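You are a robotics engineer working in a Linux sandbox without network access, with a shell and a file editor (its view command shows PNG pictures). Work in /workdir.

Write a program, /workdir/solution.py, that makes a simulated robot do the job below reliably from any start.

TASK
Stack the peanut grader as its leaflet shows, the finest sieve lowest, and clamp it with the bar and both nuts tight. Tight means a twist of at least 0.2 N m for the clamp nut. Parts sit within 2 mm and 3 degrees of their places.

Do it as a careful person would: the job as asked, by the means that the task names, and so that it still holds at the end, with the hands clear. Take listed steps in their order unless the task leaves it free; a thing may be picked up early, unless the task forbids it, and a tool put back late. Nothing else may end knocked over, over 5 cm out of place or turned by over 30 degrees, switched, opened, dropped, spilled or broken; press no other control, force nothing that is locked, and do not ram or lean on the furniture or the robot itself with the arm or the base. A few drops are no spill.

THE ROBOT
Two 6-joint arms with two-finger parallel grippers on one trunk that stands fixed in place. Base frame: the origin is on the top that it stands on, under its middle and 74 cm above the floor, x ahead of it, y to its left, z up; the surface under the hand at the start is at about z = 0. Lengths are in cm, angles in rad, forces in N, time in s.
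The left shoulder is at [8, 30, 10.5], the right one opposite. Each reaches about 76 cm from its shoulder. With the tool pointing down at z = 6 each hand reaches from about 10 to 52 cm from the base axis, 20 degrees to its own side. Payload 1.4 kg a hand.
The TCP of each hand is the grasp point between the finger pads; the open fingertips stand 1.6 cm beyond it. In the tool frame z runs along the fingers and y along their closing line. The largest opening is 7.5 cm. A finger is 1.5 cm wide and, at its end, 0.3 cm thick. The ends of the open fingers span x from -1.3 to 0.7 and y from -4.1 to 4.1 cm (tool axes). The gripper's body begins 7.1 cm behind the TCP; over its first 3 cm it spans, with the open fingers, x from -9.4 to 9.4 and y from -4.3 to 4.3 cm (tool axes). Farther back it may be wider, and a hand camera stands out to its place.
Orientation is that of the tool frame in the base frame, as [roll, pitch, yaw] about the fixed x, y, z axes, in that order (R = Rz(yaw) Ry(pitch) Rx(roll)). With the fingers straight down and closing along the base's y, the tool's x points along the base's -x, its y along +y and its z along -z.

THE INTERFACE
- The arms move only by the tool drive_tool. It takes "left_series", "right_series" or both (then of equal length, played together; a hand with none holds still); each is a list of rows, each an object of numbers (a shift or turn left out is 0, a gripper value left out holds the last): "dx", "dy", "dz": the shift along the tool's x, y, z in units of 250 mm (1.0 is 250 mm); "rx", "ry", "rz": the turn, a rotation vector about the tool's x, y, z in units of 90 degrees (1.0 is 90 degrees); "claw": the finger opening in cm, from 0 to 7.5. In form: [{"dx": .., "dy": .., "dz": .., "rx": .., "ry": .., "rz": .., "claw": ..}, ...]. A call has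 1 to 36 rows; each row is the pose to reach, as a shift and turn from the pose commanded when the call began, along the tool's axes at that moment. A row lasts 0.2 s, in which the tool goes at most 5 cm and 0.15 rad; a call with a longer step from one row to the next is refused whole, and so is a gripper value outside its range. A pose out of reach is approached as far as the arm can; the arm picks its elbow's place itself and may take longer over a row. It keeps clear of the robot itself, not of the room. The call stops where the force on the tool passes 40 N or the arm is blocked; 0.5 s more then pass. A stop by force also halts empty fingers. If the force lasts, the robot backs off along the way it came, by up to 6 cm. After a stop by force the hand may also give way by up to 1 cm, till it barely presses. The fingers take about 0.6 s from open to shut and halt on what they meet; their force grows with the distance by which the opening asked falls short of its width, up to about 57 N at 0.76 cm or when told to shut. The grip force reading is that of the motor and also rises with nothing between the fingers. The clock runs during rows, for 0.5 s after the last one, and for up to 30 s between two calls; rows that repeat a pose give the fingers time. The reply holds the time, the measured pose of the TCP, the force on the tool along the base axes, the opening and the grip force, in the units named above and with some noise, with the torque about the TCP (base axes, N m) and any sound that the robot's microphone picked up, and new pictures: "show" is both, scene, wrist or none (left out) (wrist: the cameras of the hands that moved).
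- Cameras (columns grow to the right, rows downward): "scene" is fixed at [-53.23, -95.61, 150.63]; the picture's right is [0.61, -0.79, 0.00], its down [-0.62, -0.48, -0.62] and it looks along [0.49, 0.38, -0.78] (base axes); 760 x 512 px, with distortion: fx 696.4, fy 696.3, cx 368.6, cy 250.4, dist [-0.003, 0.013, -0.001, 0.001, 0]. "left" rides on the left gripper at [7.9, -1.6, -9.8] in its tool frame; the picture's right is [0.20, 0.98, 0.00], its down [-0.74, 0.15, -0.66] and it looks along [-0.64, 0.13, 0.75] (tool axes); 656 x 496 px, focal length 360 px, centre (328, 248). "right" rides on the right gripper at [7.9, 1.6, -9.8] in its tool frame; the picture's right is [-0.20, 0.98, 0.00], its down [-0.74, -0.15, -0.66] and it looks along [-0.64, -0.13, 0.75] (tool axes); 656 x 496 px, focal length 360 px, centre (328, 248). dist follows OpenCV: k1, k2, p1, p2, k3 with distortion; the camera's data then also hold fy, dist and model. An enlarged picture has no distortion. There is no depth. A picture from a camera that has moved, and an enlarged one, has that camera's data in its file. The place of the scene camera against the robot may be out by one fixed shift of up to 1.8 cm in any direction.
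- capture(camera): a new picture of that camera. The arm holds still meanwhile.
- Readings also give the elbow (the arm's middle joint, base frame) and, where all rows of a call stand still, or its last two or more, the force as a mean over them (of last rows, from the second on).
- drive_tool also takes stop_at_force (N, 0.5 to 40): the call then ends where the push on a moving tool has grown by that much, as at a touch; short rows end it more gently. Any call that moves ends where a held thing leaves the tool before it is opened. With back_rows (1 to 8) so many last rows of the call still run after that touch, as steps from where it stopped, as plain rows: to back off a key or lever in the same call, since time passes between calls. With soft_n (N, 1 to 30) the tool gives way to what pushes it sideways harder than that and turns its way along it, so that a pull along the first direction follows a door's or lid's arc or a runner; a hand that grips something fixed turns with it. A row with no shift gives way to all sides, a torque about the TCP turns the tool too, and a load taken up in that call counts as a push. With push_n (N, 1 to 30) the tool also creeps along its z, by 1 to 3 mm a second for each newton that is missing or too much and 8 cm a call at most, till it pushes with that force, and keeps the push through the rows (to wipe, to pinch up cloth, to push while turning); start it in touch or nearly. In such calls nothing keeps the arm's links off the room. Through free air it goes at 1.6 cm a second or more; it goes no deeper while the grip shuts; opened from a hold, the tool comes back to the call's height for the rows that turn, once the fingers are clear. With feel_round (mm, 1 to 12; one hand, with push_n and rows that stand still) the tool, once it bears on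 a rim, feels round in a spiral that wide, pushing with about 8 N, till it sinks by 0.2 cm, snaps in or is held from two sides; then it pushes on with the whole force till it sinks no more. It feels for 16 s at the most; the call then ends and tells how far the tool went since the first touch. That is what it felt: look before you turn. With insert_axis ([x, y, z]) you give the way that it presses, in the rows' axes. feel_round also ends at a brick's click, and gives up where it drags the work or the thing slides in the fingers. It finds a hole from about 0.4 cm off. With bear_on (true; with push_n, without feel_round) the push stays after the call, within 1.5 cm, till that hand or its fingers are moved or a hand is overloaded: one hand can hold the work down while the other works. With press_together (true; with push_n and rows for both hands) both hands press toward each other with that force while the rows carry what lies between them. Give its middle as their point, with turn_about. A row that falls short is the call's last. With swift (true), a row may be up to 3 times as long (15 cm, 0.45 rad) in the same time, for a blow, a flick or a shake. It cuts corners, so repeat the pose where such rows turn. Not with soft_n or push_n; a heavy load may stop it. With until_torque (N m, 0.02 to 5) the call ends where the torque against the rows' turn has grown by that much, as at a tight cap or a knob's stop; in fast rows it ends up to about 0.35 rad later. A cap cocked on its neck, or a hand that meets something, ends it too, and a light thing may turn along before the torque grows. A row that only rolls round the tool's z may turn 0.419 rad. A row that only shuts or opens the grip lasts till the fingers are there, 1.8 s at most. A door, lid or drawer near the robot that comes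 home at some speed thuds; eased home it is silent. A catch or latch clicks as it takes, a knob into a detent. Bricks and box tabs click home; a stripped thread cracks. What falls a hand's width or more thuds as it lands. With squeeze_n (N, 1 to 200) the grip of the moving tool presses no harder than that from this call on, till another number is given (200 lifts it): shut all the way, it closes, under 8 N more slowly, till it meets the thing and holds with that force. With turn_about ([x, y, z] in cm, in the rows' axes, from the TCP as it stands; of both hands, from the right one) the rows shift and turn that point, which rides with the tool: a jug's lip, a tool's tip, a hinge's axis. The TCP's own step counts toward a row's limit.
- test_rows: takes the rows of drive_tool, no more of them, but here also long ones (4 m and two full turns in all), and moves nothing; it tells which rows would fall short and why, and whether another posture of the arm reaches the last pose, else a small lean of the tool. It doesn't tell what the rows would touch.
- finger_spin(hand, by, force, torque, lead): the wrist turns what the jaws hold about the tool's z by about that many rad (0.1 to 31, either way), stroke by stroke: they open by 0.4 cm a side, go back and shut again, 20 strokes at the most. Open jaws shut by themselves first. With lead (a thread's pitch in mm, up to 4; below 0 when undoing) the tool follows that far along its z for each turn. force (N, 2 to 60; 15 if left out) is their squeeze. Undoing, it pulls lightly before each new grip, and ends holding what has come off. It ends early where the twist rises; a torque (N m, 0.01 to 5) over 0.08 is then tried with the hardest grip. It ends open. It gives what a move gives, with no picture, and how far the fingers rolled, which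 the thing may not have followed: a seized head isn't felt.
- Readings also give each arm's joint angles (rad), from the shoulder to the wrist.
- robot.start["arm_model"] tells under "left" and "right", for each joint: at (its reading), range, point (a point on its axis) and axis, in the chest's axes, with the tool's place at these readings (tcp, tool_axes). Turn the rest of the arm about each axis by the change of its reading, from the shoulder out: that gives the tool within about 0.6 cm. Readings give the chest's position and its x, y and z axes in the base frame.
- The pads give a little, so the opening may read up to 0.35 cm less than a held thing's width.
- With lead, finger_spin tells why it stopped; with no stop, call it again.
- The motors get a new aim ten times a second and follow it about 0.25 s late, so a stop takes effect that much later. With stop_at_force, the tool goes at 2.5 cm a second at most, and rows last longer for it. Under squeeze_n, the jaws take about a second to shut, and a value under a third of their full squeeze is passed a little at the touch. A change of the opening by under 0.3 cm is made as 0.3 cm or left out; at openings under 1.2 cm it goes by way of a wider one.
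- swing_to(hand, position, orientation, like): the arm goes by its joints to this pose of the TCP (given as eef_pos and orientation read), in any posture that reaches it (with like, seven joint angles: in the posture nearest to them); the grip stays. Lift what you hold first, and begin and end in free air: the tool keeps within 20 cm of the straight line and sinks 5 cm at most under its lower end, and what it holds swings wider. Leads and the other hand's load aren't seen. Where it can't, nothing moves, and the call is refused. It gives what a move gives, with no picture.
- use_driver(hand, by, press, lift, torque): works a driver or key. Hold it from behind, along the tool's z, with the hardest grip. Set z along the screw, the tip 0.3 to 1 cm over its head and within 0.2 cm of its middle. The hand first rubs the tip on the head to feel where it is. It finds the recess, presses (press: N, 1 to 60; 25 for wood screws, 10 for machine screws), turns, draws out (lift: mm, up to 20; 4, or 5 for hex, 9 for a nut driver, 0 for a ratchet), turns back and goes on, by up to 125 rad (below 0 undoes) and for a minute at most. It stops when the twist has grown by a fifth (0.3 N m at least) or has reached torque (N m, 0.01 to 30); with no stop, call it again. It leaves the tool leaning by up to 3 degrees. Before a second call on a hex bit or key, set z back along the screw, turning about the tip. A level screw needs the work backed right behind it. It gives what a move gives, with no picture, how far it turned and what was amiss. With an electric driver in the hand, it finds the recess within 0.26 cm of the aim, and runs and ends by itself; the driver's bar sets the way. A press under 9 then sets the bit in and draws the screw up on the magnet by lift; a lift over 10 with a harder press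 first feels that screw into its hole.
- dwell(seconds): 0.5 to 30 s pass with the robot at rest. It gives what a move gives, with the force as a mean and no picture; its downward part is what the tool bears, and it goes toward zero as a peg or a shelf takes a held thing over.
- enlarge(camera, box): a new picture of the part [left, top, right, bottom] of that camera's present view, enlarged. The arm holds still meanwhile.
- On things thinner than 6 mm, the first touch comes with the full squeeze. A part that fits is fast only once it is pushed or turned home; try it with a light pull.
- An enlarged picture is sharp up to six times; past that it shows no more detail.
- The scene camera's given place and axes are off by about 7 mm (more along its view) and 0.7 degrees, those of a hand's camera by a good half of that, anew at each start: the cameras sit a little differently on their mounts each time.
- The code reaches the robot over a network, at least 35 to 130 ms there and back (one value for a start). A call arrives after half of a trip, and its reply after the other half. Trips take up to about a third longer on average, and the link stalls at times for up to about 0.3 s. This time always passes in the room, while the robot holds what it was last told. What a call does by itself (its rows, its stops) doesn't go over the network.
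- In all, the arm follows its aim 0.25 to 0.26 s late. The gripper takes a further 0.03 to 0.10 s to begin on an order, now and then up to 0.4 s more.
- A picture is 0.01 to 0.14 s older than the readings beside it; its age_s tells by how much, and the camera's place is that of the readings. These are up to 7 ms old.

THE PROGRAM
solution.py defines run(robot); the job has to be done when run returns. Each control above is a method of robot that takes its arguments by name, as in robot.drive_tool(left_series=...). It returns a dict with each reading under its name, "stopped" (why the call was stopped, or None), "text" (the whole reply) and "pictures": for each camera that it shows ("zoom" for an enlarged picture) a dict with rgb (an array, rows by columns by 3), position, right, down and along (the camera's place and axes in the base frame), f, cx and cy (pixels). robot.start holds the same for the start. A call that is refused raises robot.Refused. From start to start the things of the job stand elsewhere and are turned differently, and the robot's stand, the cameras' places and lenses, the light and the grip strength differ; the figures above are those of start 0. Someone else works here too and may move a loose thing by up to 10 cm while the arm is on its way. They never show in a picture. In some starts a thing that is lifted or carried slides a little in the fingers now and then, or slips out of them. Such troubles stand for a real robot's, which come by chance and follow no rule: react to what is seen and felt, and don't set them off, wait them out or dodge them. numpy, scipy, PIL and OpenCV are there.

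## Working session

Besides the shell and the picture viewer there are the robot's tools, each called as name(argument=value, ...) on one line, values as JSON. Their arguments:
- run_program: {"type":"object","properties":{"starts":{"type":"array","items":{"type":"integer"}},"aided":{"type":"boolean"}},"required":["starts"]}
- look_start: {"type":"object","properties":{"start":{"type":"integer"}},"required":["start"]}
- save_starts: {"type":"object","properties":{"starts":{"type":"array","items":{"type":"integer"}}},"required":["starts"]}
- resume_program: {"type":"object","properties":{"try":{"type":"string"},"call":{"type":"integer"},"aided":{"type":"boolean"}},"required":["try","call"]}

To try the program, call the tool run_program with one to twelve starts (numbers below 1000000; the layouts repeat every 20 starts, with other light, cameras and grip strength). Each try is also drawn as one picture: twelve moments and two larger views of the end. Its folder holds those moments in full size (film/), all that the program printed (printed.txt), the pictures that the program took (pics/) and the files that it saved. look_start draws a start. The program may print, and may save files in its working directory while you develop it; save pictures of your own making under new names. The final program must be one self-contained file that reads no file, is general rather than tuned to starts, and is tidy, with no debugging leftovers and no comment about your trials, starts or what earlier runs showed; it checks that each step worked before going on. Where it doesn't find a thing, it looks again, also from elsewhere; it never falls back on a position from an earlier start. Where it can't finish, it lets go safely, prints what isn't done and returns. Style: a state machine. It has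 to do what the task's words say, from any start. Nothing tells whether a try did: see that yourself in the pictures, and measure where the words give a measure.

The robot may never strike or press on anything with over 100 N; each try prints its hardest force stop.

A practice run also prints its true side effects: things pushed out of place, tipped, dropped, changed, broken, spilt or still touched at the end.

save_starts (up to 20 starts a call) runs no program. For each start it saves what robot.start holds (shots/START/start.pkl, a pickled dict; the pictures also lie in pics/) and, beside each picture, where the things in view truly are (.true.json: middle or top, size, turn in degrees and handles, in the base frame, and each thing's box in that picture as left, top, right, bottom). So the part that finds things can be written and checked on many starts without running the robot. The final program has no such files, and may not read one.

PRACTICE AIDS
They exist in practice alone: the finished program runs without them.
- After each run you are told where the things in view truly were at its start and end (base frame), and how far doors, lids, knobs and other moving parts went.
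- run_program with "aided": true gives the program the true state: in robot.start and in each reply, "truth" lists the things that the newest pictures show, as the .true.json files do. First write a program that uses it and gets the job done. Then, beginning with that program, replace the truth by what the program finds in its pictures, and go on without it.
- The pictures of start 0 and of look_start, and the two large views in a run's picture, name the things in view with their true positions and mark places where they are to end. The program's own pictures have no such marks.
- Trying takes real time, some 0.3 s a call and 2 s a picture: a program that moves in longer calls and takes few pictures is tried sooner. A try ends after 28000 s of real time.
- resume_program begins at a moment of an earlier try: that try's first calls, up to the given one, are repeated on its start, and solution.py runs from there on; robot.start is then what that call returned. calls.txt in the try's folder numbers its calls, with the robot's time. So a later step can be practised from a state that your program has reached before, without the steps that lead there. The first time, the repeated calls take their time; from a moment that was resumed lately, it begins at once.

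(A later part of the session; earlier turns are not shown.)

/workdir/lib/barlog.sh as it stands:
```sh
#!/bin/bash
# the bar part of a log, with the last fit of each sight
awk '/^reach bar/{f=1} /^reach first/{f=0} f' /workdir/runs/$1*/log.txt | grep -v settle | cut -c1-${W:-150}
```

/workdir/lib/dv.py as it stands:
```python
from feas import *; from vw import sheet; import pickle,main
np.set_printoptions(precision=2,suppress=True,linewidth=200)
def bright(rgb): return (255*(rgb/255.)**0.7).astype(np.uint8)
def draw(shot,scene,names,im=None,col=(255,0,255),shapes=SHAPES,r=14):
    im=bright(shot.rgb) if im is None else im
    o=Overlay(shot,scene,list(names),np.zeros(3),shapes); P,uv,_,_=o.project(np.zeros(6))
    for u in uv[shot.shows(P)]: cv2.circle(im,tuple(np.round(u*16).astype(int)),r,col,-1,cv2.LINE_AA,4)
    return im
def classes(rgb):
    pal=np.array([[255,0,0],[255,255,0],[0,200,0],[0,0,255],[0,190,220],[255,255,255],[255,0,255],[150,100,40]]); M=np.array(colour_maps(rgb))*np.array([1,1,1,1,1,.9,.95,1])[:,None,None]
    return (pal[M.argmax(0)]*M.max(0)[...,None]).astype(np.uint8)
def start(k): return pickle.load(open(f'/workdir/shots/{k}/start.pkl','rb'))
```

```bash
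cd /workdir; sed -n 328,362p src/80_job.py; W=140 lib/barlog.sh 038_start15 | head -150
```

```text
            if norm(error[:3]) > 0.4:
                arm.line(shifted(self.target, hover), 0.6)
            arm.settle(shifted(self.target, hover), 0.05, 5)
        return self.lower if not on_studs else self.thread if name == "bar" else self.start_nut

    def lower(self):
        """Bring the part down onto its seat and check that it got there."""
        arm = self.plan.arm
        arm.line(shifted(self.target, -0.35 * UP), 0.3, free=False)
        self.eyes.calibration.loosen(0.05, 0.3 * DEG)
        if self.plan.final:
            self.plan.goal = flat(0, 0, self.plan.goal[2, 3])
        error = self.sight()
        if self.standing(error) > max(0.3, self.gap() - 0.12):
            return self.try_again(error)
        if self.name in STACK[1:] and norm(error[:2]) > 0.1:
            return self.centre
        arm.relax()
        return self.release

    def centre(self):
        """Hold a part that has gone in just off its seat, and bring it onto the stand's axis."""
        arm = self.plan.arm
        arm.line(shifted(self.target, 0.2 * UP), 0.3, free=False)
        for _ in range(2):
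            arm.settle(shifted(self.target, 0.2 * UP), 0.05, 5)
            error = self.sight()
            if norm(error[:2]) < 0.09 and error[2] > -0.4:
                break
        return self.release if error[2] > -0.45 else self.try_again(error)

    def try_again(self, error):
        """Lift a part that did not go in clear of its seat."""
        self.note_setback()
        rise = self.gap() + 1.2 + error[2] + SHAPES[self.name].radius * norm(error[3:5])
reach bar [273] t=535 cpu=51 real=714
    plan bar left lean 45 side -1.0 pick -93 place [-53.05  45.  ] final True goal [ 39.95 -13.27  19.2 ] slant 0
        fit 580 s107 bar ev 1.54 cl 2.02 m 0.84 seen 0.79 step [ 0.63 -1.25 -0.09] [-1.36 -0.45  0.57]
        fit 581 s107 bar ev 1.56 cl 2.06 m 0.87 seen 0.78 step [ 0.03 -0.1  -0.04] [-0.87 -0.29 -0.08]
        fit 582 s107 bar ev 1.56 cl 2.06 m 0.87 seen 0.78 step [ 0.01 -0.03 -0.02] [-0.09 -0.22 -0.03]
        fit 583 s107 first nut ev 1.16 cl 1.55 m 0.37 seen 1.00 step [-0.27 -0.68  0.6 ] [-0.35 -0.14  0.  ]
        fit 584 s107 second nut ev -1.00 cl -1.00 m 0.00 seen 0.00 step [0. 0. 0.] [0. 0. 0.]
reach bar [276] t=545 cpu=52 real=721
    plan bar right lean 40 side -1.0 pick 88 place [-13.05  40.  ] final False goal [ 39.93 -13.3   19.15] slant 0
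        fit 585 s108 bar ev 1.57 cl 2.14 m 0.94 seen 0.77 step [-0.05  0.83  0.08] [ 1.54 -0.32  0.47]
        fit 586 s108 bar ev 1.58 cl 2.20 m 0.99 seen 0.77 step [0.01 0.14 0.13] [0.98 0.09 0.07]
        fit 587 s108 bar ev 1.58 cl 2.19 m 0.98 seen 0.77 step [ 0.    0.04 -0.02] [0.11 0.16 0.03]
        fit 588 s108 first nut ev -1.00 cl -1.00 m 0.00 seen 0.00 step [0. 0. 0.] [0. 0. 0.]
        fit 589 s108 second nut ev 1.51 cl 2.33 m 0.77 seen 1.00 step [0.49 0.43 0.27] [0.04 0.06 0.  ]
grasp bar [280] t=563 cpu=53 real=733
        fit 590 s109 bar ev 1.79 cl 2.64 m 0.99 seen 0.93 step [ 0.03  0.15 -0.01] [ 0.04 -0.15  0.04]
        fit 591 s109 bar ev 1.79 cl 2.64 m 0.98 seen 0.93 step [-0.   -0.02  0.13] [ 0.96 -0.12 -0.01]
    shut [284] 2.3
        fit 592 s110 bar ev 1.25 cl 1.76 m 0.83 seen 0.69 step [-0.03 -0.03 -0.01] [0.53 0.22 0.42]
carry bar [286] t=571 cpu=53 real=745
        fit 593 s111 bar ev 1.03 cl 1.69 m 0.85 seen 0.72 step [-0.03 -0.01 -0.05] [ 0.31  0.85 -0.18]
        fit 594 s111 bar ev 1.06 cl 1.74 m 0.87 seen 0.72 step [-0.07 -0.   -0.05] [ 0.46  0.91 -0.26]
        fit 595 s111 stand+ ev 0.98 cl 0.86 m 0.73 seen 0.33 step [ 0.19 -0.06 -0.04] [ 0.16  0.05 -0.58]
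    sight [288] [ 0.36 -0.26 -2.13] [-0.18 -1.84 -0.42] load [-1.49 -0.03  3.82] F [-5.0, -5.1, -6.9] TRUE [-0.55 -0.2  20.05] tilt 0
align bar [288] t=579 cpu=54 real=754
        fit 596 s112 bar ev 1.05 cl 1.74 m 0.87 seen 0.72 step [-0.01 -0.02  0.  ] [ 0.1  -0.03 -0.21]
        fit 597 s112 bar ev 1.05 cl 1.75 m 0.88 seen 0.72 step [-0.02 -0.02  0.01] [ 0.27 -0.05 -0.25]
        fit 598 s112 stand+ ev 1.08 cl 0.90 m 0.77 seen 0.33 step [ 0.06 -0.11 -0.03] [-0.09  0.58  0.16]
    sight [289] [ 0.44 -0.25 -2.14] [-0.45 -1.31  0.25] load [-1.48 -0.03  3.79] F [-3.6, -4.5, -6.1] TRUE [-0.55 -0.2  20.05] tilt 0
        fit 599 s113 bar ev 1.09 cl 1.75 m 0.85 seen 0.74 step [-0.01 -0.02  0.  ] [ 0.13 -0.07 -0.16]
        fit 600 s113 bar ev 1.09 cl 1.77 m 0.87 seen 0.74 step [-0.02 -0.02  0.01] [ 0.32 -0.09 -0.2 ]
        fit 601 s113 stand+ ev 0.92 cl 0.90 m 0.81 seen 0.34 step [ 0.06 -0.17  0.02] [-0.11  0.43 -0.27]
    sight [294] [-0.01 -0.04 -0.48] [-0.1  -0.23 -0.47] load [-1.47 -0.03  3.77] F [-2.9, -1.9, -6.1] TRUE [-0.06 -0.08 18.35] tilt 0
lower bar [294] t=587 cpu=55 real=767
        fit 602 s114 bar ev 1.06 cl 1.77 m 0.90 seen 0.73 step [-0.01 -0.02 -0.  ] [ 0.01 -0.14 -0.14]
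        fit 603 s114 stand+ ev 0.97 cl 0.87 m 0.75 seen 0.33 step [-0.03  0.07  0.04] [-0.03  0.32 -0.18]
    sight [296] [-0.09  0.07 -0.01] [ 0.04  0.47 -0.16] load [-1.47 -0.03  3.76] F [4.4, 3.9, 5.3] TRUE [ 0.08 -0.06 17.95] tilt 0
    relax [296] twist 0.11 F [4.4, 3.9, 5.3] grip 50.6
release bar [297] t=591 cpu=55 real=778
        fit 604 s115 bar ev 1.34 cl 2.33 m 0.89 seen 0.95 step [-0.09  0.02  0.01] [-0.23  0.19 -0.13]
reach bar [300] t=594 cpu=55 real=782
    plan bar left lean 65 side -1.0 pick -13 place [-53.25  65.  ] final True goal [ 40.03 -13.26  19.2 ] slant 0
        fit 605 s116 bar ev 1.09 cl 1.91 m 0.84 seen 0.85 step [ 0.12  0.3  -0.13] [-0.05  0.15  0.54]
        fit 606 s116 first nut ev -1.00 cl -1.00 m 0.00 seen 0.00 step [0. 0. 0.] [0. 0. 0.]
        fit 607 s116 second nut ev -1.00 cl -1.00 m 0.00 seen 0.00 step [0. 0. 0.] [0. 0. 0.]
grasp bar [303] t=608 cpu=55 real=792
        fit 608 s117 bar ev 1.03 cl 2.12 m 0.87 seen 0.98 step [-0.05  0.01  0.03] [ 0.3  -0.18  0.25]
    shut [309] 2.33
        fit 609 s118 bar ev 0.56 cl 1.74 m 0.82 seen 0.81 step [-0.03 -0.03  0.  ] [-0.03  0.59 -0.27]
carry bar [311] t=619 cpu=56 real=805
        fit 610 s119 bar ev 0.32 cl 1.36 m 0.72 seen 0.79 step [-0.   -0.    0.01] [ 0.02 -0.09  0.2 ]
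        fit 611 s119 bar ev 0.32 cl 1.37 m 0.72 seen 0.79 step [ 0.02 -0.02  0.01] [ 0.09 -0.15  0.11]
        fit 612 s119 bar ev 0.31 cl 1.35 m 0.72 seen 0.79 step [ 0.05 -0.03  0.02] [ 0.18 -0.24  0.16]
        fit 613 s119 bar ev 0.39 cl 1.49 m 0.74 seen 0.82 step [ 0.04 -0.06  0.01] [ 0.11 -0.04 -0.16]
        fit 614 s119 posts+ ev 0.68 cl 1.02 m 0.61 seen 0.60 step [ 0.07  0.06 -0.02] [ 0.07 -0.16  0.27]
        fit 615 s119 posts+ ev 0.68 cl 1.01 m 0.60 seen 0.60 step [ 0.12  0.09 -0.01] [ 0.12 -0.33  0.3 ]
    sight [313] [-2.16 -2.21 -2.33] [-2.14 -1.94 -1.95] load [-0.34 -0.01  4.29] F [-4.2, 4.1, -4.5] TRUE [-0.64  3.06 20.25] tilt 3
align bar [313] t=623 cpu=56 real=811
        fit 616 s120 bar ev 0.37 cl 1.41 m 0.70 seen 0.81 step [ 0. -0. -0.] [ 0.03 -0.01 -0.18]
        fit 617 s120 bar ev 0.36 cl 1.42 m 0.72 seen 0.81 step [ 0.01 -0.    0.  ] [ 0.05 -0.07 -0.13]
        fit 618 s120 bar ev 0.28 cl 1.41 m 0.78 seen 0.81 step [0.06 0.01 0.02] [ 0.22 -0.43  0.3 ]
        fit 619 s120 bar ev 0.41 cl 1.45 m 0.69 seen 0.83 step [ 0.01 -0.01 -0.  ] [ 0.16 -0.09 -0.28]
        fit 620 s120 bar ev 0.65 cl 1.83 m 0.85 seen 0.82 step [0.16 0.14 1.17] [-9.43 -7.98  1.84]
        fit 621 s120 posts+ ev 0.68 cl 1.02 m 0.60 seen 0.59 step [ 0.03  0.07 -0.02] [ 0.11 -0.15  0.07]
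        fit 622 s120 posts+ ev 0.66 cl 1.04 m 0.63 seen 0.60 step [ 0.34 -0.38 -0.09] [-0.79 -0.75  0.14]
    sight [314] [-2.56 -2.23 -4.26] [ 7.57  5.76 -3.88] load [-2.11  0.32  3.59] F [-5.0, 3.7, -4.5] TRUE [-0.64  3.06 20.25] tilt 3
        fit 623 s121 bar ev 0.41 cl 1.38 m 0.85 seen 0.62 step [ 0.01  0.01 -0.  ] [-0.09  0.08 -0.35]
        fit 624 s121 bar ev 0.42 cl 1.39 m 0.85 seen 0.62 step [-0.    0.02 -0.  ] [-0.11  0.1  -0.35]
        fit 625 s121 posts+ ev 1.02 cl 1.13 m 0.63 seen 0.57 step [ 0.21  0.18 -0.09] [ 0.06 -0.05  0.3 ]
        fit 626 s121 posts+ ev 1.08 cl 1.14 m 0.63 seen 0.57 step [ 0.2   0.05 -0.09] [-0.34  0.24  0.87]
    sight [321] [-1.53 -1.32 -3.84] [ 0.14 -0.58  2.22] load [-2.1  -0.01  3.58] F [-4.7, 4.6, -4.7] TRUE [-0.78  2.07 19.97] tilt 13
        fit 627 s122 bar ev 0.42 cl 1.39 m 0.85 seen 0.62 step [ 0.01  0.01 -0.  ] [-0.04  0.09 -0.35]
        fit 628 s122 bar ev 0.42 cl 1.38 m 0.85 seen 0.62 step [ 0.01  0.01 -0.  ] [-0.05  0.1  -0.36]
        fit 629 s122 posts+ ev 1.06 cl 1.14 m 0.63 seen 0.58 step [-0.05  0.03 -0.09] [ 0.   -0.04 -0.05]
        fit 630 s122 posts+ ev 1.06 cl 1.12 m 0.60 seen 0.58 step [-0.05  0.01 -0.09] [-0.06  0.01  0.07]
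    sight [328] [-2.23 -1.68 -3.9 ] [-0.14  0.02 -0.33] load [-2.1  -0.01  3.58] F [-0.2, 0.7, -1.5] TRUE [-0.7   2.78 20.06] tilt 12
thread bar [328] t=642 cpu=58 real=839
        fit 631 s123 bar ev 0.37 cl 1.36 m 0.88 seen 0.62 step [ 0.01  0.01 -0.01] [-0.01  0.1  -0.36]
        fit 632 s123 bar ev 0.37 cl 1.36 m 0.87 seen 0.62 step [ 0.02 -0.   -0.01] [-0.02  0.11 -0.39]
        fit 633 s123 posts+ ev 1.13 cl 1.27 m 0.72 seen 0.56 step [-0.14  0.02 -0.13] [ 0.22 -0.02 -0.22]
    sight [336] [-0.96 -0.59 -3.54] [-0.13  0.9  -1.82] load [-2.1  -0.01  3.6 ] F [-0.2, 1.9, -2.2] TRUE [-0.6   1.15 19.66] tilt 12
        fit 634 s124 bar ev 0.37 cl 1.35 m 0.86 seen 0.62 step [ 0.01  0.01 -0.02] [-0.02  0.16 -0.36]
        fit 635 s124 bar ev 0.38 cl 1.36 m 0.93 seen 0.57 step [ 0.01  0.01 -0.01] [-0.15  0.06 -0.38]
        fit 636 s124 posts+ ev 1.10 cl 1.26 m 0.74 seen 0.55 step [-0.18  0.07 -0.2 ] [ 0.35 -0.03 -0.35]
    sight [343] [-1.03 -0.49 -3.37] [ 0.55  1.28 -1.95] load [-2.09 -0.01  3.6 ] F [1.7, 0.8, 1.2] TRUE [-0.37  1.1  19.46] tilt 11
        fit 637 s125 bar ev 0.38 cl 1.35 m 0.85 seen 0.62 step [ 0.01  0.01 -0.03] [ 0.17  0.21 -0.36]
        fit 638 s125 bar ev 0.41 cl 1.42 m 0.88 seen 0.63 step [-0.02  0.06 -0.13] [ 0.93  0.16 -0.34]
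        fit 639 s125 posts+ ev 1.18 cl 1.30 m 0.74 seen 0.56 step [-0.18  0.05 -0.19] [ 0.33 -0.03 -0.31]
    sight [350] [-1.02 -0.52 -3.17] [-0.79  1.47 -1.76] load [-1.91 -0.01  3.66] F [0.7, 3.4, 1.9] TRUE [-0.37  1.1  19.46] tilt 11
        fit 640 s126 bar ev 0.41 cl 1.42 m 0.89 seen 0.62 step [ 0.01  0.01 -0.01] [ 0.29  0.36 -0.29]
        fit 641 s126 posts+ ev 1.06 cl 1.21 m 0.70 seen 0.56 step [-0.09  0.06 -0.09] [ 0.2  -0.08 -0.28]
        fit 642 s126 posts+ ev 1.06 cl 1.23 m 0.71 seen 0.56 step [-0.05  0.1  -0.09] [ 0.32 -0.23 -0.33]
    sight [357] [-1.   -0.51 -2.99] [-0.26  0.7  -2.09] load [-1.87 -0.01  3.68] F [5.5, -2.7, 1.1] TRUE [-0.36  1.1  19.36] tilt 10
align bar [358] t=680 cpu=59 real=961
        fit 643 s127 bar ev 0.37 cl 1.39 m 0.90 seen 0.62 step [ 0.01  0.01 -0.  ] [-0.07  0.02 -0.31]
        fit 644 s127 posts+ ev 1.00 cl 1.19 m 0.71 seen 0.56 step [ 0.01  0.06 -0.06] [ 0.22 -0.1   0.14]
    sight [359] [-0.81 -0.75 -3.88] [-0.54  0.48 -2.1 ] load [-1.88 -0.01  3.68] F [-4.8, 6.9, -6.6] TRUE [-0.65  1.07 20.26] tilt 11
        fit 645 s128 bar ev 0.35 cl 1.34 m 0.86 seen 0.62 step [ 0.01  0.01 -0.  ] [-0.07  0.05 -0.33]
        fit 646 s128 bar ev 0.41 cl 1.38 m 0.84 seen 0.63 step [0.01 0.01 0.04] [-0.57 -0.31 -0.32]
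        fit 647 s128 posts+ ev 1.27 cl 1.32 m 0.61 seen 0.67 step [ 0.16  0.08 -0.01] [-0.09 -0.01  0.33]
        fit 648 s128 posts+ ev 1.33 cl 1.33 m 0.61 seen 0.67 step [ 0.14  0.04 -0.  ] [-0.24  0.09  0.49]
    sight [366] [-1.88 -1.49 -3.75] [-0.04  0.21  0.24] load [-1.94 -0.01  3.63] F [0.7, -0.6, -2.2] TRUE [-0.58  2.44 20.06] tilt 11
thread bar [366] t=690 cpu=60 real=978
        fit 649 s129 bar ev 0.39 cl 1.41 m 0.89 seen 0.63 step [ 0.01  0.01 -0.  ] [-0.12  0.1  -0.33]
        fit 650 s129 posts+ ev 1.18 cl 1.29 m 0.73 seen 0.56 step [-0.1  -0.1  -0.02] [ 0.04 -0.02 -0.28]
    sight [374] [-0.84 -0.73 -3.27] [-0.55  0.5  -2.04] load [-1.95 -0.01  3.63] F [-1.4, 4.4, -2.7] TRUE [-0.65  1.07 19.56] tilt 11
        fit 651 s130 bar ev 0.42 cl 1.44 m 0.89 seen 0.63 step [ 0.01  0.01 -0.01] [-0.04  0.11 -0.32]
        fit 652 s130 posts+ ev 1.10 cl 1.25 m 0.73 seen 0.56 step [-0.13  0.01 -0.1 ] [ 0.18 -0.02 -0.39]
    sight [381] [-1.02 -0.49 -3.08] [-0.14  1.12 -2.03] load [-1.94 -0.01  3.64] F [4.2, -2.0, 1.0] TRUE [-0.3   1.18 19.36] tilt 10
        fit 653 s131 bar ev 0.43 cl 1.44 m 0.88 seen 0.63 step [ 0.01  0.01 -0.01] [-0.07  0.19 -0.31]
        fit 654 s131 posts+ ev 1.15 cl 1.28 m 0.74 seen 0.56 step [-0.13  0.05 -0.14] [ 0.25 -0.01 -0.26]
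    sight [388] [-0.99 -0.52 -3.05] [-0.16  1.09 -2.  ] load [-1.92 -0.01  3.64] F [5.9, -4.6, 2.7] TRUE [-0.36  1.1  19.36] tilt 10
        fit 655 s132 bar ev 0.42 cl 1.41 m 0.86 seen 0.63 step [ 0.01  0.01 -0.02] [-0.04  0.22 -0.29]
        fit 656 s132 bar ev 0.41 cl 1.42 m 0.88 seen 0.63 step [ 0.01  0.01 -0.08] [ 0.49  0.76 -0.27]
        fit 657 s132 posts+ ev 1.14 cl 1.26 m 0.71 seen 0.56 step [-0.1  -0.04 -0.1 ] [ 0.1  -0.01 -0.24]
    sight [395] [-0.91 -0.62 -3.02] [-0.4   1.07 -1.9 ] load [-1.9  -0.01  3.66] F [1.0, 2.5, 0.7] TRUE [-0.5   1.09 19.36] tilt 10
align bar [396] t=729 cpu=61 real=1097
        fit 658 s133 bar ev 0.40 cl 1.40 m 0.86 seen 0.63 step [ 0.01  0.01 -0.01] [-0.06  0.15 -0.29]
        fit 659 s133 bar ev 0.40 cl 1.40 m 0.86 seen 0.63 step [ 0.    0.02 -0.01] [-0.1   0.19 -0.28]
        fit 660 s133 posts+ ev 1.13 cl 1.31 m 0.72 seen 0.61 step [ 0.01  0.09 -0.06] [ 0.23 -0.07 -0.01]
    sight [397] [-0.87 -0.67 -4.26] [-0.73  0.78 -1.98] load [-1.89 -0.01  3.66] F [-5.3, 7.0, -7.3] TRUE [-0.59  1.15 20.66] tilt 11
        fit 661 s134 bar ev 0.46 cl 1.45 m 0.86 seen 0.63 step [0.01 0.01 0.  ] [-0.12  0.1  -0.31]
        fit 662 s134 bar ev 0.45 cl 1.46 m 0.88 seen 0.63 step [-0.    0.02  0.  ] [-0.16  0.15 -0.3 ]
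        fit 663 s134 posts+ ev 1.00 cl 1.28 m 0.65 seen 0.66 step [0.23 0.08 0.  ] [-0.11 -0.11  0.23]
        fit 664 s134 posts+ ev 1.01 cl 1.28 m 0.65 seen 0.66 step [0.24 0.07 0.  ] [-0.13 -0.15  0.23]
    sight [404] [-1.83 -1.38 -3.78] [-0.12 -0.15  0.29] load [-1.89 -0.01  3.65] F [0.0, 0.1, -2.1] TRUE [-0.57  2.3  20.16] tilt 11
thread bar [404] t=738 cpu=61 real=1110
        fit 665 s135 bar ev 0.44 cl 1.49 m 0.92 seen 0.63 step [ 0.01  0.01 -0.06] [ 0.53  0.58 -0.27]
        fit 666 s135 posts+ ev 1.20 cl 1.33 m 0.75 seen 0.56 step [-0.09 -0.08 -0.02] [ 0.07 -0.06 -0.13]
    sight [412] [-0.86 -0.76 -3.04] [-1.29 -0.1  -1.79] load [-1.8  -0.01  3.71] F [-0.9, 4.2, -7.0] TRUE [-0.53  1.23 19.56] tilt 11
        fit 667 s136 bar ev 0.45 cl 1.46 m 0.88 seen 0.63 step [ 0.01  0.01 -0.01] [-0.04  0.07 -0.28]
        fit 668 s136 bar ev 0.45 cl 1.47 m 0.89 seen 0.63 step [ 0.01  0.   -0.01] [-0.06  0.09 -0.3 ]
        fit 669 s136 posts+ ev 1.07 cl 1.23 m 0.71 seen 0.56 step [-0.07 -0.1  -0.01] [-0.01 -0.09 -0.2 ]
    sight [419] [-0.98 -0.61 -2.77] [-0.17  0.78 -1.86] load [-1.8  -0.01  3.72] F [-1.3, 3.6, -5.8] TRUE [-0.29  1.18 19.26] tilt 9
        fit 670 s137 bar ev 0.45 cl 1.47 m 0.89 seen 0.63 step [ 0.01  0.01 -0.  ] [-0.11  0.11 -0.28]
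        fit 671 s137 posts+ ev 1.06 cl 1.22 m 0.69 seen 0.56 step [-0.07 -0.07 -0.04] [ 0.08 -0.08 -0.2 ]
        fit 672 s137 posts+ ev 1.06 cl 1.21 m 0.67 seen 0.56 step [-0.04 -0.07 -0.04] [ 0.11 -0.14 -0.21]
    sight [426] [-0.89 -0.7  -2.82] [-0.42  0.63 -1.87] load [-1.8  -0.01  3.72] F [1.7, 0.1, 1.2] TRUE [-0.43  1.17 19.36] tilt 9
        fit 673 s138 bar ev 0.43 cl 1.47 m 0.91 seen 0.63 step [ 0.    0.01 -0.04] [ 0.09 -0.25 -0.29]
        fit 674 s138 posts+ ev 0.98 cl 1.21 m 0.70 seen 0.56 step [-0.07 -0.03 -0.06] [ 0.16 -0.06 -0.21]
    sight [433] [-0.9  -0.7  -2.78] [-0.65  1.03 -1.81] load [-1.77 -0.01  3.73] F [0.9, 1.7, -1.1] TRUE [-0.43  1.17 19.36] tilt 9
align bar [434] t=777 cpu=63 real=1226
        fit 675 s139 bar ev 0.39 cl 1.41 m 0.89 seen 0.63 step [0.01 0.01 0.03] [ 0.    0.21 -0.28]
        fit 676 s139 posts+ ev 1.29 cl 1.43 m 0.73 seen 0.63 step [ 0.04  0.03 -0.02] [ 0.12 -0.1   0.08]
    sight [435] [-0.84 -0.76 -3.84] [-0.97  0.41 -1.82] load [-1.79 -0.01  3.72] F [-4.8, 6.6, -6.7] TRUE [-0.52  1.23 20.36] tilt 10
        fit 677 s140 bar ev 0.45 cl 1.46 m 0.88 seen 0.63 step [0.01 0.01 0.05] [-0.62 -0.3  -0.3 ]
        fit 678 s140 bar ev 0.44 cl 1.45 m 0.88 seen 0.63 step [0.   0.01 0.05] [-0.74 -0.19 -0.28]
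        fit 679 s140 posts+ ev 1.22 cl 1.33 m 0.63 seen 0.67 step [ 0.29  0.18 -0.02] [-0.04 -0.15  0.26]
        fit 680 s140 posts+ ev 1.22 cl 1.30 m 0.61 seen 0.67 step [ 0.29  0.05 -0.04] [-0.35  0.15  0.87]
    sight [442] [-1.73 -1.36 -3.74] [0.09 0.12 0.36] load [-1.86 -0.01  3.67] F [-2.7, 2.9, -5.3] TRUE [-0.56  2.3  20.16] tilt 10
```

```bash
cd /workdir; cat lib/barb.py; cat lib/barv.py; cat src/20_shapes.py | sed -n 1,204p
```

```text
"""bar in hand: error of the bar's pose in the stand's axes, refitted with the present code"""
import sys; sys.path.insert(0,'/workdir/lib')
from bench import *
def collect():
    C=[]
    for r in sorted(glob.glob('/workdir/runs/03[2345]_*'))+sorted(glob.glob('/workdir/runs/03[6-9]_*')):
        if not os.path.exists(r+'/fits.pkl'): continue
        c=[c for c in cases(r.split('/')[-1]) if c['name']=='bar' and c['held'] and c['true'][2,3]>18.5]
        C+=c[::max(1,len(c)//10)][:12]
    return C
class FakeArm: pass
def refit(c):
    sid,cam,scene,names,cov,frame,shapes,fit=c['pt'][0]; sh=load_shot(c['d'],sid,cam); ex=sh.meta['extra']; hand=sh.meta['hand']
    a=Arm.__new__(Arm); a.hand=hand; a.reply=ex['reply']; a.mount=ex['mount']; a.offsets=ex['offsets']; a.gains=sh.gains; a.load=Load(*ex['load'],True)
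    a.load=Load('bar',nudged(a.load.frame,RANDOM.normal(size=6)*[.1,0,.05,0,.01,0]),False)
    shot=a.shot(dict(rgb=sh.rgb,f=sh.focal,cx=sh.centre[0]+.5,cy=sh.centre[1]+.5))
    e=Eyes.__new__(Eyes); e.world=World(); e.world.things={k:v for k,v in scene.items() if k!='bar'}
    got=[]; lo=m.locate
    def spy(*x,**k): got.append((x,lo(*x,**k))); return got[-1][1]
    m.locate=spy; ok=e.in_hand(a,shot); m.locate=lo
    x,g=max(got,key=lambda t:t[1].closeness)
    T=c['st'][1]@inverse(shot.camera)@a.tool@a.load.frame
    f=c['st']; S=moved(f)@f[2][f[3][0]]; TS=c['stand']
    if TS[:3,0]@S[:3,0]<0: TS=TS@flat(0,0,0,np.pi)
    yaw=wrap(bearing((inverse(S)@T)[:3,0])-bearing((inverse(TS)@c['true'])[:3,0]),np.pi)/DEG
    im=(bright(shot.rgb)*(0.7+0.3*shot.free[...,None])).astype(np.uint8); im=draw(shot,{'bar':a.tool@a.load.frame},['bar'],im,(255,0,255),SHAPES,20)
    return dict(run=c['run'],sid=sid,ok=ok,e=rel_error(c,S,T),old=rel_error(c,S),yaw=yaw,tilt=slant(inverse(S)@T)/DEG,true_tilt=slant(c['true'])/DEG,fit=g,n=len(got),lean=to_params(a.tool)[4]/DEG,off=(inverse(a.load.frame)[:3,3]*np.sign(a.load.frame[2,0]))[0],im=im)
if __name__=='__main__':
    import multiprocessing as mp,os
    if not os.path.exists('/tmp/barc.pkl') or '-n' in sys.argv: pickle.dump(collect(),open('/tmp/barc.pkl','wb'))
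    C=pickle.load(open('/tmp/barc.pkl','rb'))
    with mp.Pool(2) as p: out=p.map(refit,C,2)
    pickle.dump(out,open('/tmp/baro.pkl','wb'))
    G=collections.defaultdict(list)
    for o in out: G[o['run'][1:],round(o['lean']/10)*10].append(o)
    for k,v in G.items():
        E=np.array([o['e'] for o in v]); O=np.array([o['old'] for o in v]); f=[o['fit'] for o in v]
        print(k,len(v),f"off {v[0]['off']:.1f} ok {sum(o['ok'] for o in v)} n {np.mean([o['n'] for o in v]):.1f} med",np.median(E,0),'sd',E.std(0),'old',np.median(O,0),f"yaw {np.median([o['yaw'] for o in v]):.1f} tilt {np.median([o['tilt']-o['true_tilt'] for o in v]):.1f} ev {np.median([x.evidence for x in f]):.2f} m {np.median([x.matched for x in f]):.2f} s {np.median([x.seen for x in f]):.2f}")
    E=np.array([o['e'] for o in out]); print('all',len(E),'ok',sum(o['ok'] for o in out),'median abs',np.median(abs(E),0),'90%',np.percentile(abs(E),90,axis=0))
import sys; sys.path.insert(0,'/workdir/lib')
from dv import *
out=pickle.load(open('/tmp/baro.pkl','rb')); sel=[]
for a in sys.argv[1:]:
    r,l=a.split(':'); c=[o for o in out if o['run'].endswith(r) and round(o['lean']/10)*10==int(l)]; sel.append(c[len(c)//2])
sheet([o['im'] for o in sel],'/workdir/view/a.png',3 if len(sel)>4 else 2,0.8 if len(sel)>4 else 1,[f"{o['run']} s{o['sid']} {o['e']} m{o['fit'].matched:.2f}" for o in sel])
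# ---------------------------------------------------------------------------------------------------
# The things. Each has its origin in the middle of its underside; stand and bar lie along their x.

BOARD_TOP, BOARD_HALF = 1.2, np.array([38.0, 17.0])
POST_X, POST_TOP, SHOULDER, PLATE_TOP, COLLAR = 7.0, 20.3, 18.0, 1.4, 0.5
RING_HEIGHT, SKIRT, WALL_MIDDLE = 3.4, 0.65, 4.85
LID_HEIGHT, BAR_HEIGHT, NUT_HEIGHT, NUT_RADIUS = 2.8, 1.2, 1.4, 1.4
BAR_CORNERS = vector(*grid([-8.6, 8.6], [-1.2, 1.2], [0, BAR_HEIGHT]))
STACK = ("pan", "blue", "green", "yellow", "red", "lid")
SIEVES = STACK[1:-1]
NUTS = ("first nut", "second nut")
PARTS = STACK + ("bar",) + NUTS


@dataclass
class Box:
    half_x: float
    half_y: float
    low: float
    high: float

    def distance(self, x, y, z):
        return outside(np.abs(x) - self.half_x, np.abs(y) - self.half_y, np.maximum(self.low - z, z - self.high))

    def blocks(self, points, rays, near, far):
        for axis, half in enumerate((self.half_x, self.half_y)):
            near, far = clip_rays(points[:, axis], rays[:, axis], -half, half, near, far)
        return near < far


@dataclass
class Tube:
    inner: float
    outer: float
    low: float
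    high: float
    x: float = 0.0

    def distance(self, x, y, z):
        radius = np.hypot(x - self.x, y)
        across = np.maximum(radius - self.outer, self.inner - radius) if self.inner else radius - self.outer
        return outside(across, np.maximum(self.low - z, z - self.high))

    def blocks(self, points, rays, near, far):
        start = points[:, :2] - [self.x, 0]
        a, b, c = (rays[:, :2] ** 2).sum(1), (start * rays[:, :2]).sum(1), (start ** 2).sum(1)
        root = np.sqrt(np.maximum(b * b - a * (c - (self.outer - GRAZE) ** 2), 0))
        near, far = np.maximum(near, (-b - root) / a), np.minimum(far, (-b + root) / a)
        widest = np.maximum(near * (a * near + 2 * b), far * (a * far + 2 * b)) + c
        return (near < far) & (widest > (self.inner + GRAZE) ** 2 * (self.inner > 0))


GRAZE = 0.04


def outside(*gaps):
    """The signed distance from a solid, given the gaps to it along its axes."""
    return np.sqrt(sum(np.maximum(gap, 0) ** 2 for gap in gaps)) + np.minimum(np.max(gaps, axis=0), 0)


def clip_rays(start, rate, low, high, near, far):
    first, last = (low + GRAZE - start) / rate, (high - GRAZE - start) / rate
    return np.maximum(near, np.minimum(first, last)), np.minimum(far, np.maximum(first, last))


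def circle(radius, z, count, x=0.0):
    """Edge points as rows of place and direction."""
    angle = (np.arange(count) + 0.5) * 2 * np.pi / count
    return vector(x + radius * np.cos(angle), radius * np.sin(angle), z, -np.sin(angle), np.cos(angle), 0)


def segment(start, end, count):
    start, way = np.array(start, float), np.subtract(end, start)
    places = start + (np.arange(count)[:, None] + 0.5) / count * way
    return np.hstack([places, np.tile(way / norm(way), (count, 1))])


def rectangle(half_x, half_y, z, count_x, count_y):
    return np.vstack([segment([-half_x, s * half_y, z], [half_x, s * half_y, z], count_x) for s in (1, -1)]
                     + [segment([s * half_x, -half_y, z], [s * half_x, half_y, z], count_y) for s in (1, -1)])


def flanks(tube, eye, count):
    """The two lines that bound a tube as the eye sees it."""
    toward = eye[:2] - [tube.x, 0]
    angles = bearing(toward) + np.array([1, -1]) * np.arccos(min(1, tube.outer / (norm(toward) + 1e-9)))
    return np.vstack([segment([x, y, tube.low], [x, y, tube.high], count)
                      for x, y in zip(tube.x + tube.outer * np.cos(angles), tube.outer * np.sin(angles))])


@dataclass
class Shape:
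    """Solids for collisions and occlusion, edges and coloured spots for vision, balls for carrying."""
    solids: list
    edges: list
    outlines: list
    spots: dict
    balls: np.ndarray = None
    height: float = 0.0
    radius: float = 0.0
    round: bool = True


def rim_balls(z, size):
    return np.column_stack([circle(5 - size, z, 28)[:, :3], np.full(28, size)])


def ring_shape(colour):
    wall = Tube(4.71, 5.0, SKIRT, RING_HEIGHT)
    faces = [circle(radius, z, 16) for radius in (4.69, 5.0) for z in (1.3, 2.7)]
    return Shape([wall, Tube(0, 4.6, 0, SKIRT)],
                 [circle(4.98, 3.38, 56), circle(4.72, 3.31, 56), circle(5.0, 0.68, 32), circle(4.6, 0.1, 48), circle(4.7, 1.0, 32)],
                 [(wall, 10)],
                 {colour: np.vstack(faces), "not " + colour: circle(5.9, 0, 20)},
                 np.vstack([rim_balls(z, 0.6) for z in (0.6, 2.8)]), RING_HEIGHT, 5.0)


def lid_shape():
    knob = Tube(0, 1.35, 1.0, LID_HEIGHT)
    return Shape([Tube(0, 5.0, SKIRT, 1.0), Tube(0, 4.6, 0, SKIRT), knob],
                 [circle(5.0, 1.0, 64), circle(1.35, LID_HEIGHT, 24), circle(1.35, 1.0, 24)], [(knob, 6)],
                 {"steel": np.vstack([circle(2.8, 1.0, 12), circle(4.2, 1.0, 16)]), "not steel": circle(5.9, 0, 20),
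                  "black": np.vstack([circle(0.7, LID_HEIGHT, 8), circle(1.35, 1.9, 12)])},
                 rim_balls(0.5, 0.5), LID_HEIGHT, 5.0)


def bar_shape():
    holes = [circle(0.5, z, 16, x) for x in (POST_X, -POST_X) for z in (0, BAR_HEIGHT)]
    corners = [segment(low, high, 4) for low, high in BAR_CORNERS.reshape(4, 2, 3)]
    beyond = [segment([9.6 * x, 1.2 * y, BAR_HEIGHT], [13 * x, 1.2 * y, BAR_HEIGHT], 4) for x in (1, -1) for y in (1, -1)]
    return Shape([Box(8.6, 1.2, 0, BAR_HEIGHT)],
                 [rectangle(8.6, 1.2, BAR_HEIGHT, 16, 7), rectangle(8.6, 1.2, 0, 12, 7)] + holes + corners, [],
                 {"steel": rectangle(5.5, 0.6, BAR_HEIGHT, 10, 1), "not steel": rectangle(9.6, 2.2, 0, 10, 2),
                  "not edge": np.vstack(beyond)},
                 np.vstack([chain([-8, y, 0.6], [8, y, 0.6], 17, 0.6) for y in (0.6, -0.6)]), BAR_HEIGHT, 8.7, False)


def nut_shape():
    head = Tube(0.43, NUT_RADIUS, 0.4, NUT_HEIGHT)
    return Shape([head, Tube(0.43, 0.85, 0, 0.4)],
                 [circle(1.37, NUT_HEIGHT - 0.01, 28), circle(1.37, 0.41, 28), circle(0.83, 0, 16), circle(0.42, NUT_HEIGHT - 0.03, 10)],
                 [(head, 4)],
                 {"black": np.vstack([circle(0.9, NUT_HEIGHT, 10), circle(NUT_RADIUS, 0.9, 12), circle(1.1, 0.4, 10)]),
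                  "not black": np.vstack([circle(2.2, 0, 12), circle(2.2, NUT_HEIGHT, 12)])},
                 np.column_stack([circle(0.7, 0.7, 6)[:, :3], np.full(6, 0.7)]), NUT_HEIGHT, NUT_RADIUS)


def stand_shape():
    posts = [Tube(0, 0.69, PLATE_TOP, SHOULDER, x) for x in (POST_X, -POST_X)]
    studs = [Tube(0, 0.39, SHOULDER, POST_TOP - 0.3, x) for x in (POST_X, -POST_X)]
    edges = [rectangle(9.46, 6.21, PLATE_TOP - GRAZE, 30, 20), rectangle(9.46, 6.21, 0, 15, 10)]
    edges += [circle(radius, z, 32) for radius in (4.74, 5.24) for z in (PLATE_TOP, PLATE_TOP + COLLAR)]
    edges += [circle(radius, z, 10, x) for x in (POST_X, -POST_X)
              for radius, z in ((0.69, SHOULDER), (0.69, PLATE_TOP), (0.3, POST_TOP))]
    slate = [rectangle(8.6, 5.5, PLATE_TOP, 8, 5), circle(3.0, PLATE_TOP, 10)]
    return Shape([Box(9.46, 6.21, 0, PLATE_TOP - GRAZE), Tube(4.74, 5.24, 1.0, PLATE_TOP + COLLAR)] + posts + studs,
                 edges, [(post, 24) for post in posts] + [(stud, 4) for stud in studs],
                 {"slate": np.vstack(slate), "not slate": rectangle(10.6, 7.3, 0, 9, 6)},
                 None, POST_TOP, 11.4, False)


def posts_shape():
    """The stand without its plate, for pictures that show only its upper part."""
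    stand = stand_shape()
    edges = [circle(radius, z, 16, x) for x in (POST_X, -POST_X) for radius, z in ((0.69, SHOULDER), (0.3, POST_TOP))]
    return replace(stand, edges=edges, outlines=[(tube, count + 6) for tube, count in stand.outlines], spots={})


def board_shape():
    return Shape([Box(*BOARD_HALF, 0, BOARD_TOP)],
                 [rectangle(*BOARD_HALF, BOARD_TOP, 70, 32), rectangle(*BOARD_HALF, 0, 35, 16)], [],
                 {"wood": rectangle(*BOARD_HALF - 1.5, BOARD_TOP, 30, 14), "not wood": rectangle(*BOARD_HALF + 1.5, 0, 30, 14)},
                 None, BOARD_TOP, 41.7, False)


SHAPES = {"board": board_shape(), "stand": stand_shape(), "posts": posts_shape(), "pan": ring_shape("steel"),
          "lid": lid_shape(), "bar": bar_shape(),
          **{name: ring_shape(name) for name in SIEVES}, **{name: nut_shape() for name in NUTS}}


def distance(solids, frame, points):
    x, y, z = np.moveaxis((points - frame[:3, 3]) @ frame[:3, :3], -1, 0)
    return np.min([solid.distance(x, y, z) for solid in solids], axis=0)


def centre_of(name, frame):
    return apply(frame, SHAPES[name].height / 2 * UP)


def edge_gap(board, points):
    """How far inside the board's edge the points lie."""
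    return (BOARD_HALF - np.abs(apply(inverse(board), points)[..., :2])).min(-1)


def hidden(solids, frame, points, eye):
    """Which points the solids hide from the eye."""
    back = inverse(frame)
    points = apply(back, points)
    rays = apply(back, eye) - points
    rays[np.abs(rays) < 1e-9] = 1e-9
    out = np.zeros(len(points), bool)
    for solid in solids:
        out |= solid.blocks(points, rays, *clip_rays(points[:, 2], rays[:, 2], solid.low, solid.high, 0, 1))
    return out
```

```bash
cd /workdir; cat lib/vf.py | head -40; python lib/vf.py 038_start15 609 613 620 622
```

```text
"""usage: vf.py RUN [-c] fit ids | sID ...   (-c: crop round the fit)"""
import sys,glob; sys.path.insert(0,'/workdir/lib')
from dv import *
def rundir(r):
    g=sorted(glob.glob(f'/workdir/runs/{r}*')); return g[-1]
def fits(d):
    out=[]; f=open(d+'/fits.pkl','rb')
    while True:
        try: out.append(pickle.load(f))
        except EOFError: return out
def load_shot(d,sid,cam):
    s=pickle.load(open(f'{d}/s{sid}.pkl','rb')); rgb=cv2.imdecode(s['jpg'],1)
    sh=Shot(dict(rgb=rgb,f=s['f'],cx=s['c'][0],cy=s['c'][1]),cam,s['gains']); sh.free=np.unpackbits(s['free'])[:rgb.shape[0]*rgb.shape[1]].reshape(rgb.shape[:2]); sh.meta=s; return sh
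def picture(d,F,i,crop=False,raw=False):
    sid,cam,scene,names,cov,frame,shapes,fit=F[i]; shapes=shapes or SHAPES; sh=load_shot(d,sid,cam)
    fr=scene[names[0]] if frame is None else frame; mv=nudged(fr,fit.step)@inverse(fr)
    after=scene|{n:mv@scene[n] for n in names}
    im=bright(sh.rgb); im=(im*(0.75+0.25*sh.free[...,None])).astype(np.uint8)
    if not raw:
        im=draw(sh,scene,names,im,(0,255,255),shapes,8); im=draw(sh,after,names,im,(255,0,255),shapes,12)
    if crop:
        uv=Overlay(sh,{n:after[n] for n in names},names,np.zeros(3),shapes).project(np.zeros(6))[1]
        uv=np.clip(uv,0,im.shape[1::-1]); c=(uv.min(0)+uv.max(0))/2; h=max(np.ptp(uv,axis=0).max()*0.7,40)
        k=250/h; im=cv2.warpAffine(im,np.array([[k,0,250-k*c[0]],[0,k,250-k*c[1]]]),(500,500),flags=cv2.INTER_CUBIC)
    return im,f'{i} s{sid} {names[0]} ev{fit.evidence:.2f} m{fit.matched:.2f} s{fit.seen:.2f}'
if __name__=='__main__':
    d=rundir(sys.argv[1]); F=fits(d); a=[x for x in sys.argv[2:] if not x.startswith('-')]; ims=[]; L=[]
    for x in a:
        if x[0]=='s': im,l=bright(load_shot(d,int(x[1:]),np.eye(4)).rgb),x
        else: im,l=picture(d,F,int(x),'-c' in sys.argv,'-r' in sys.argv)
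        ims.append(im); L.append(l)
    cols=min(len(ims),3 if '-c' in sys.argv or len(ims)>4 else 2); w=max(i.shape[1] for i in ims)*cols
    sheet(ims,'/workdir/view/a.png',cols,min(1,1600/w),L)
```

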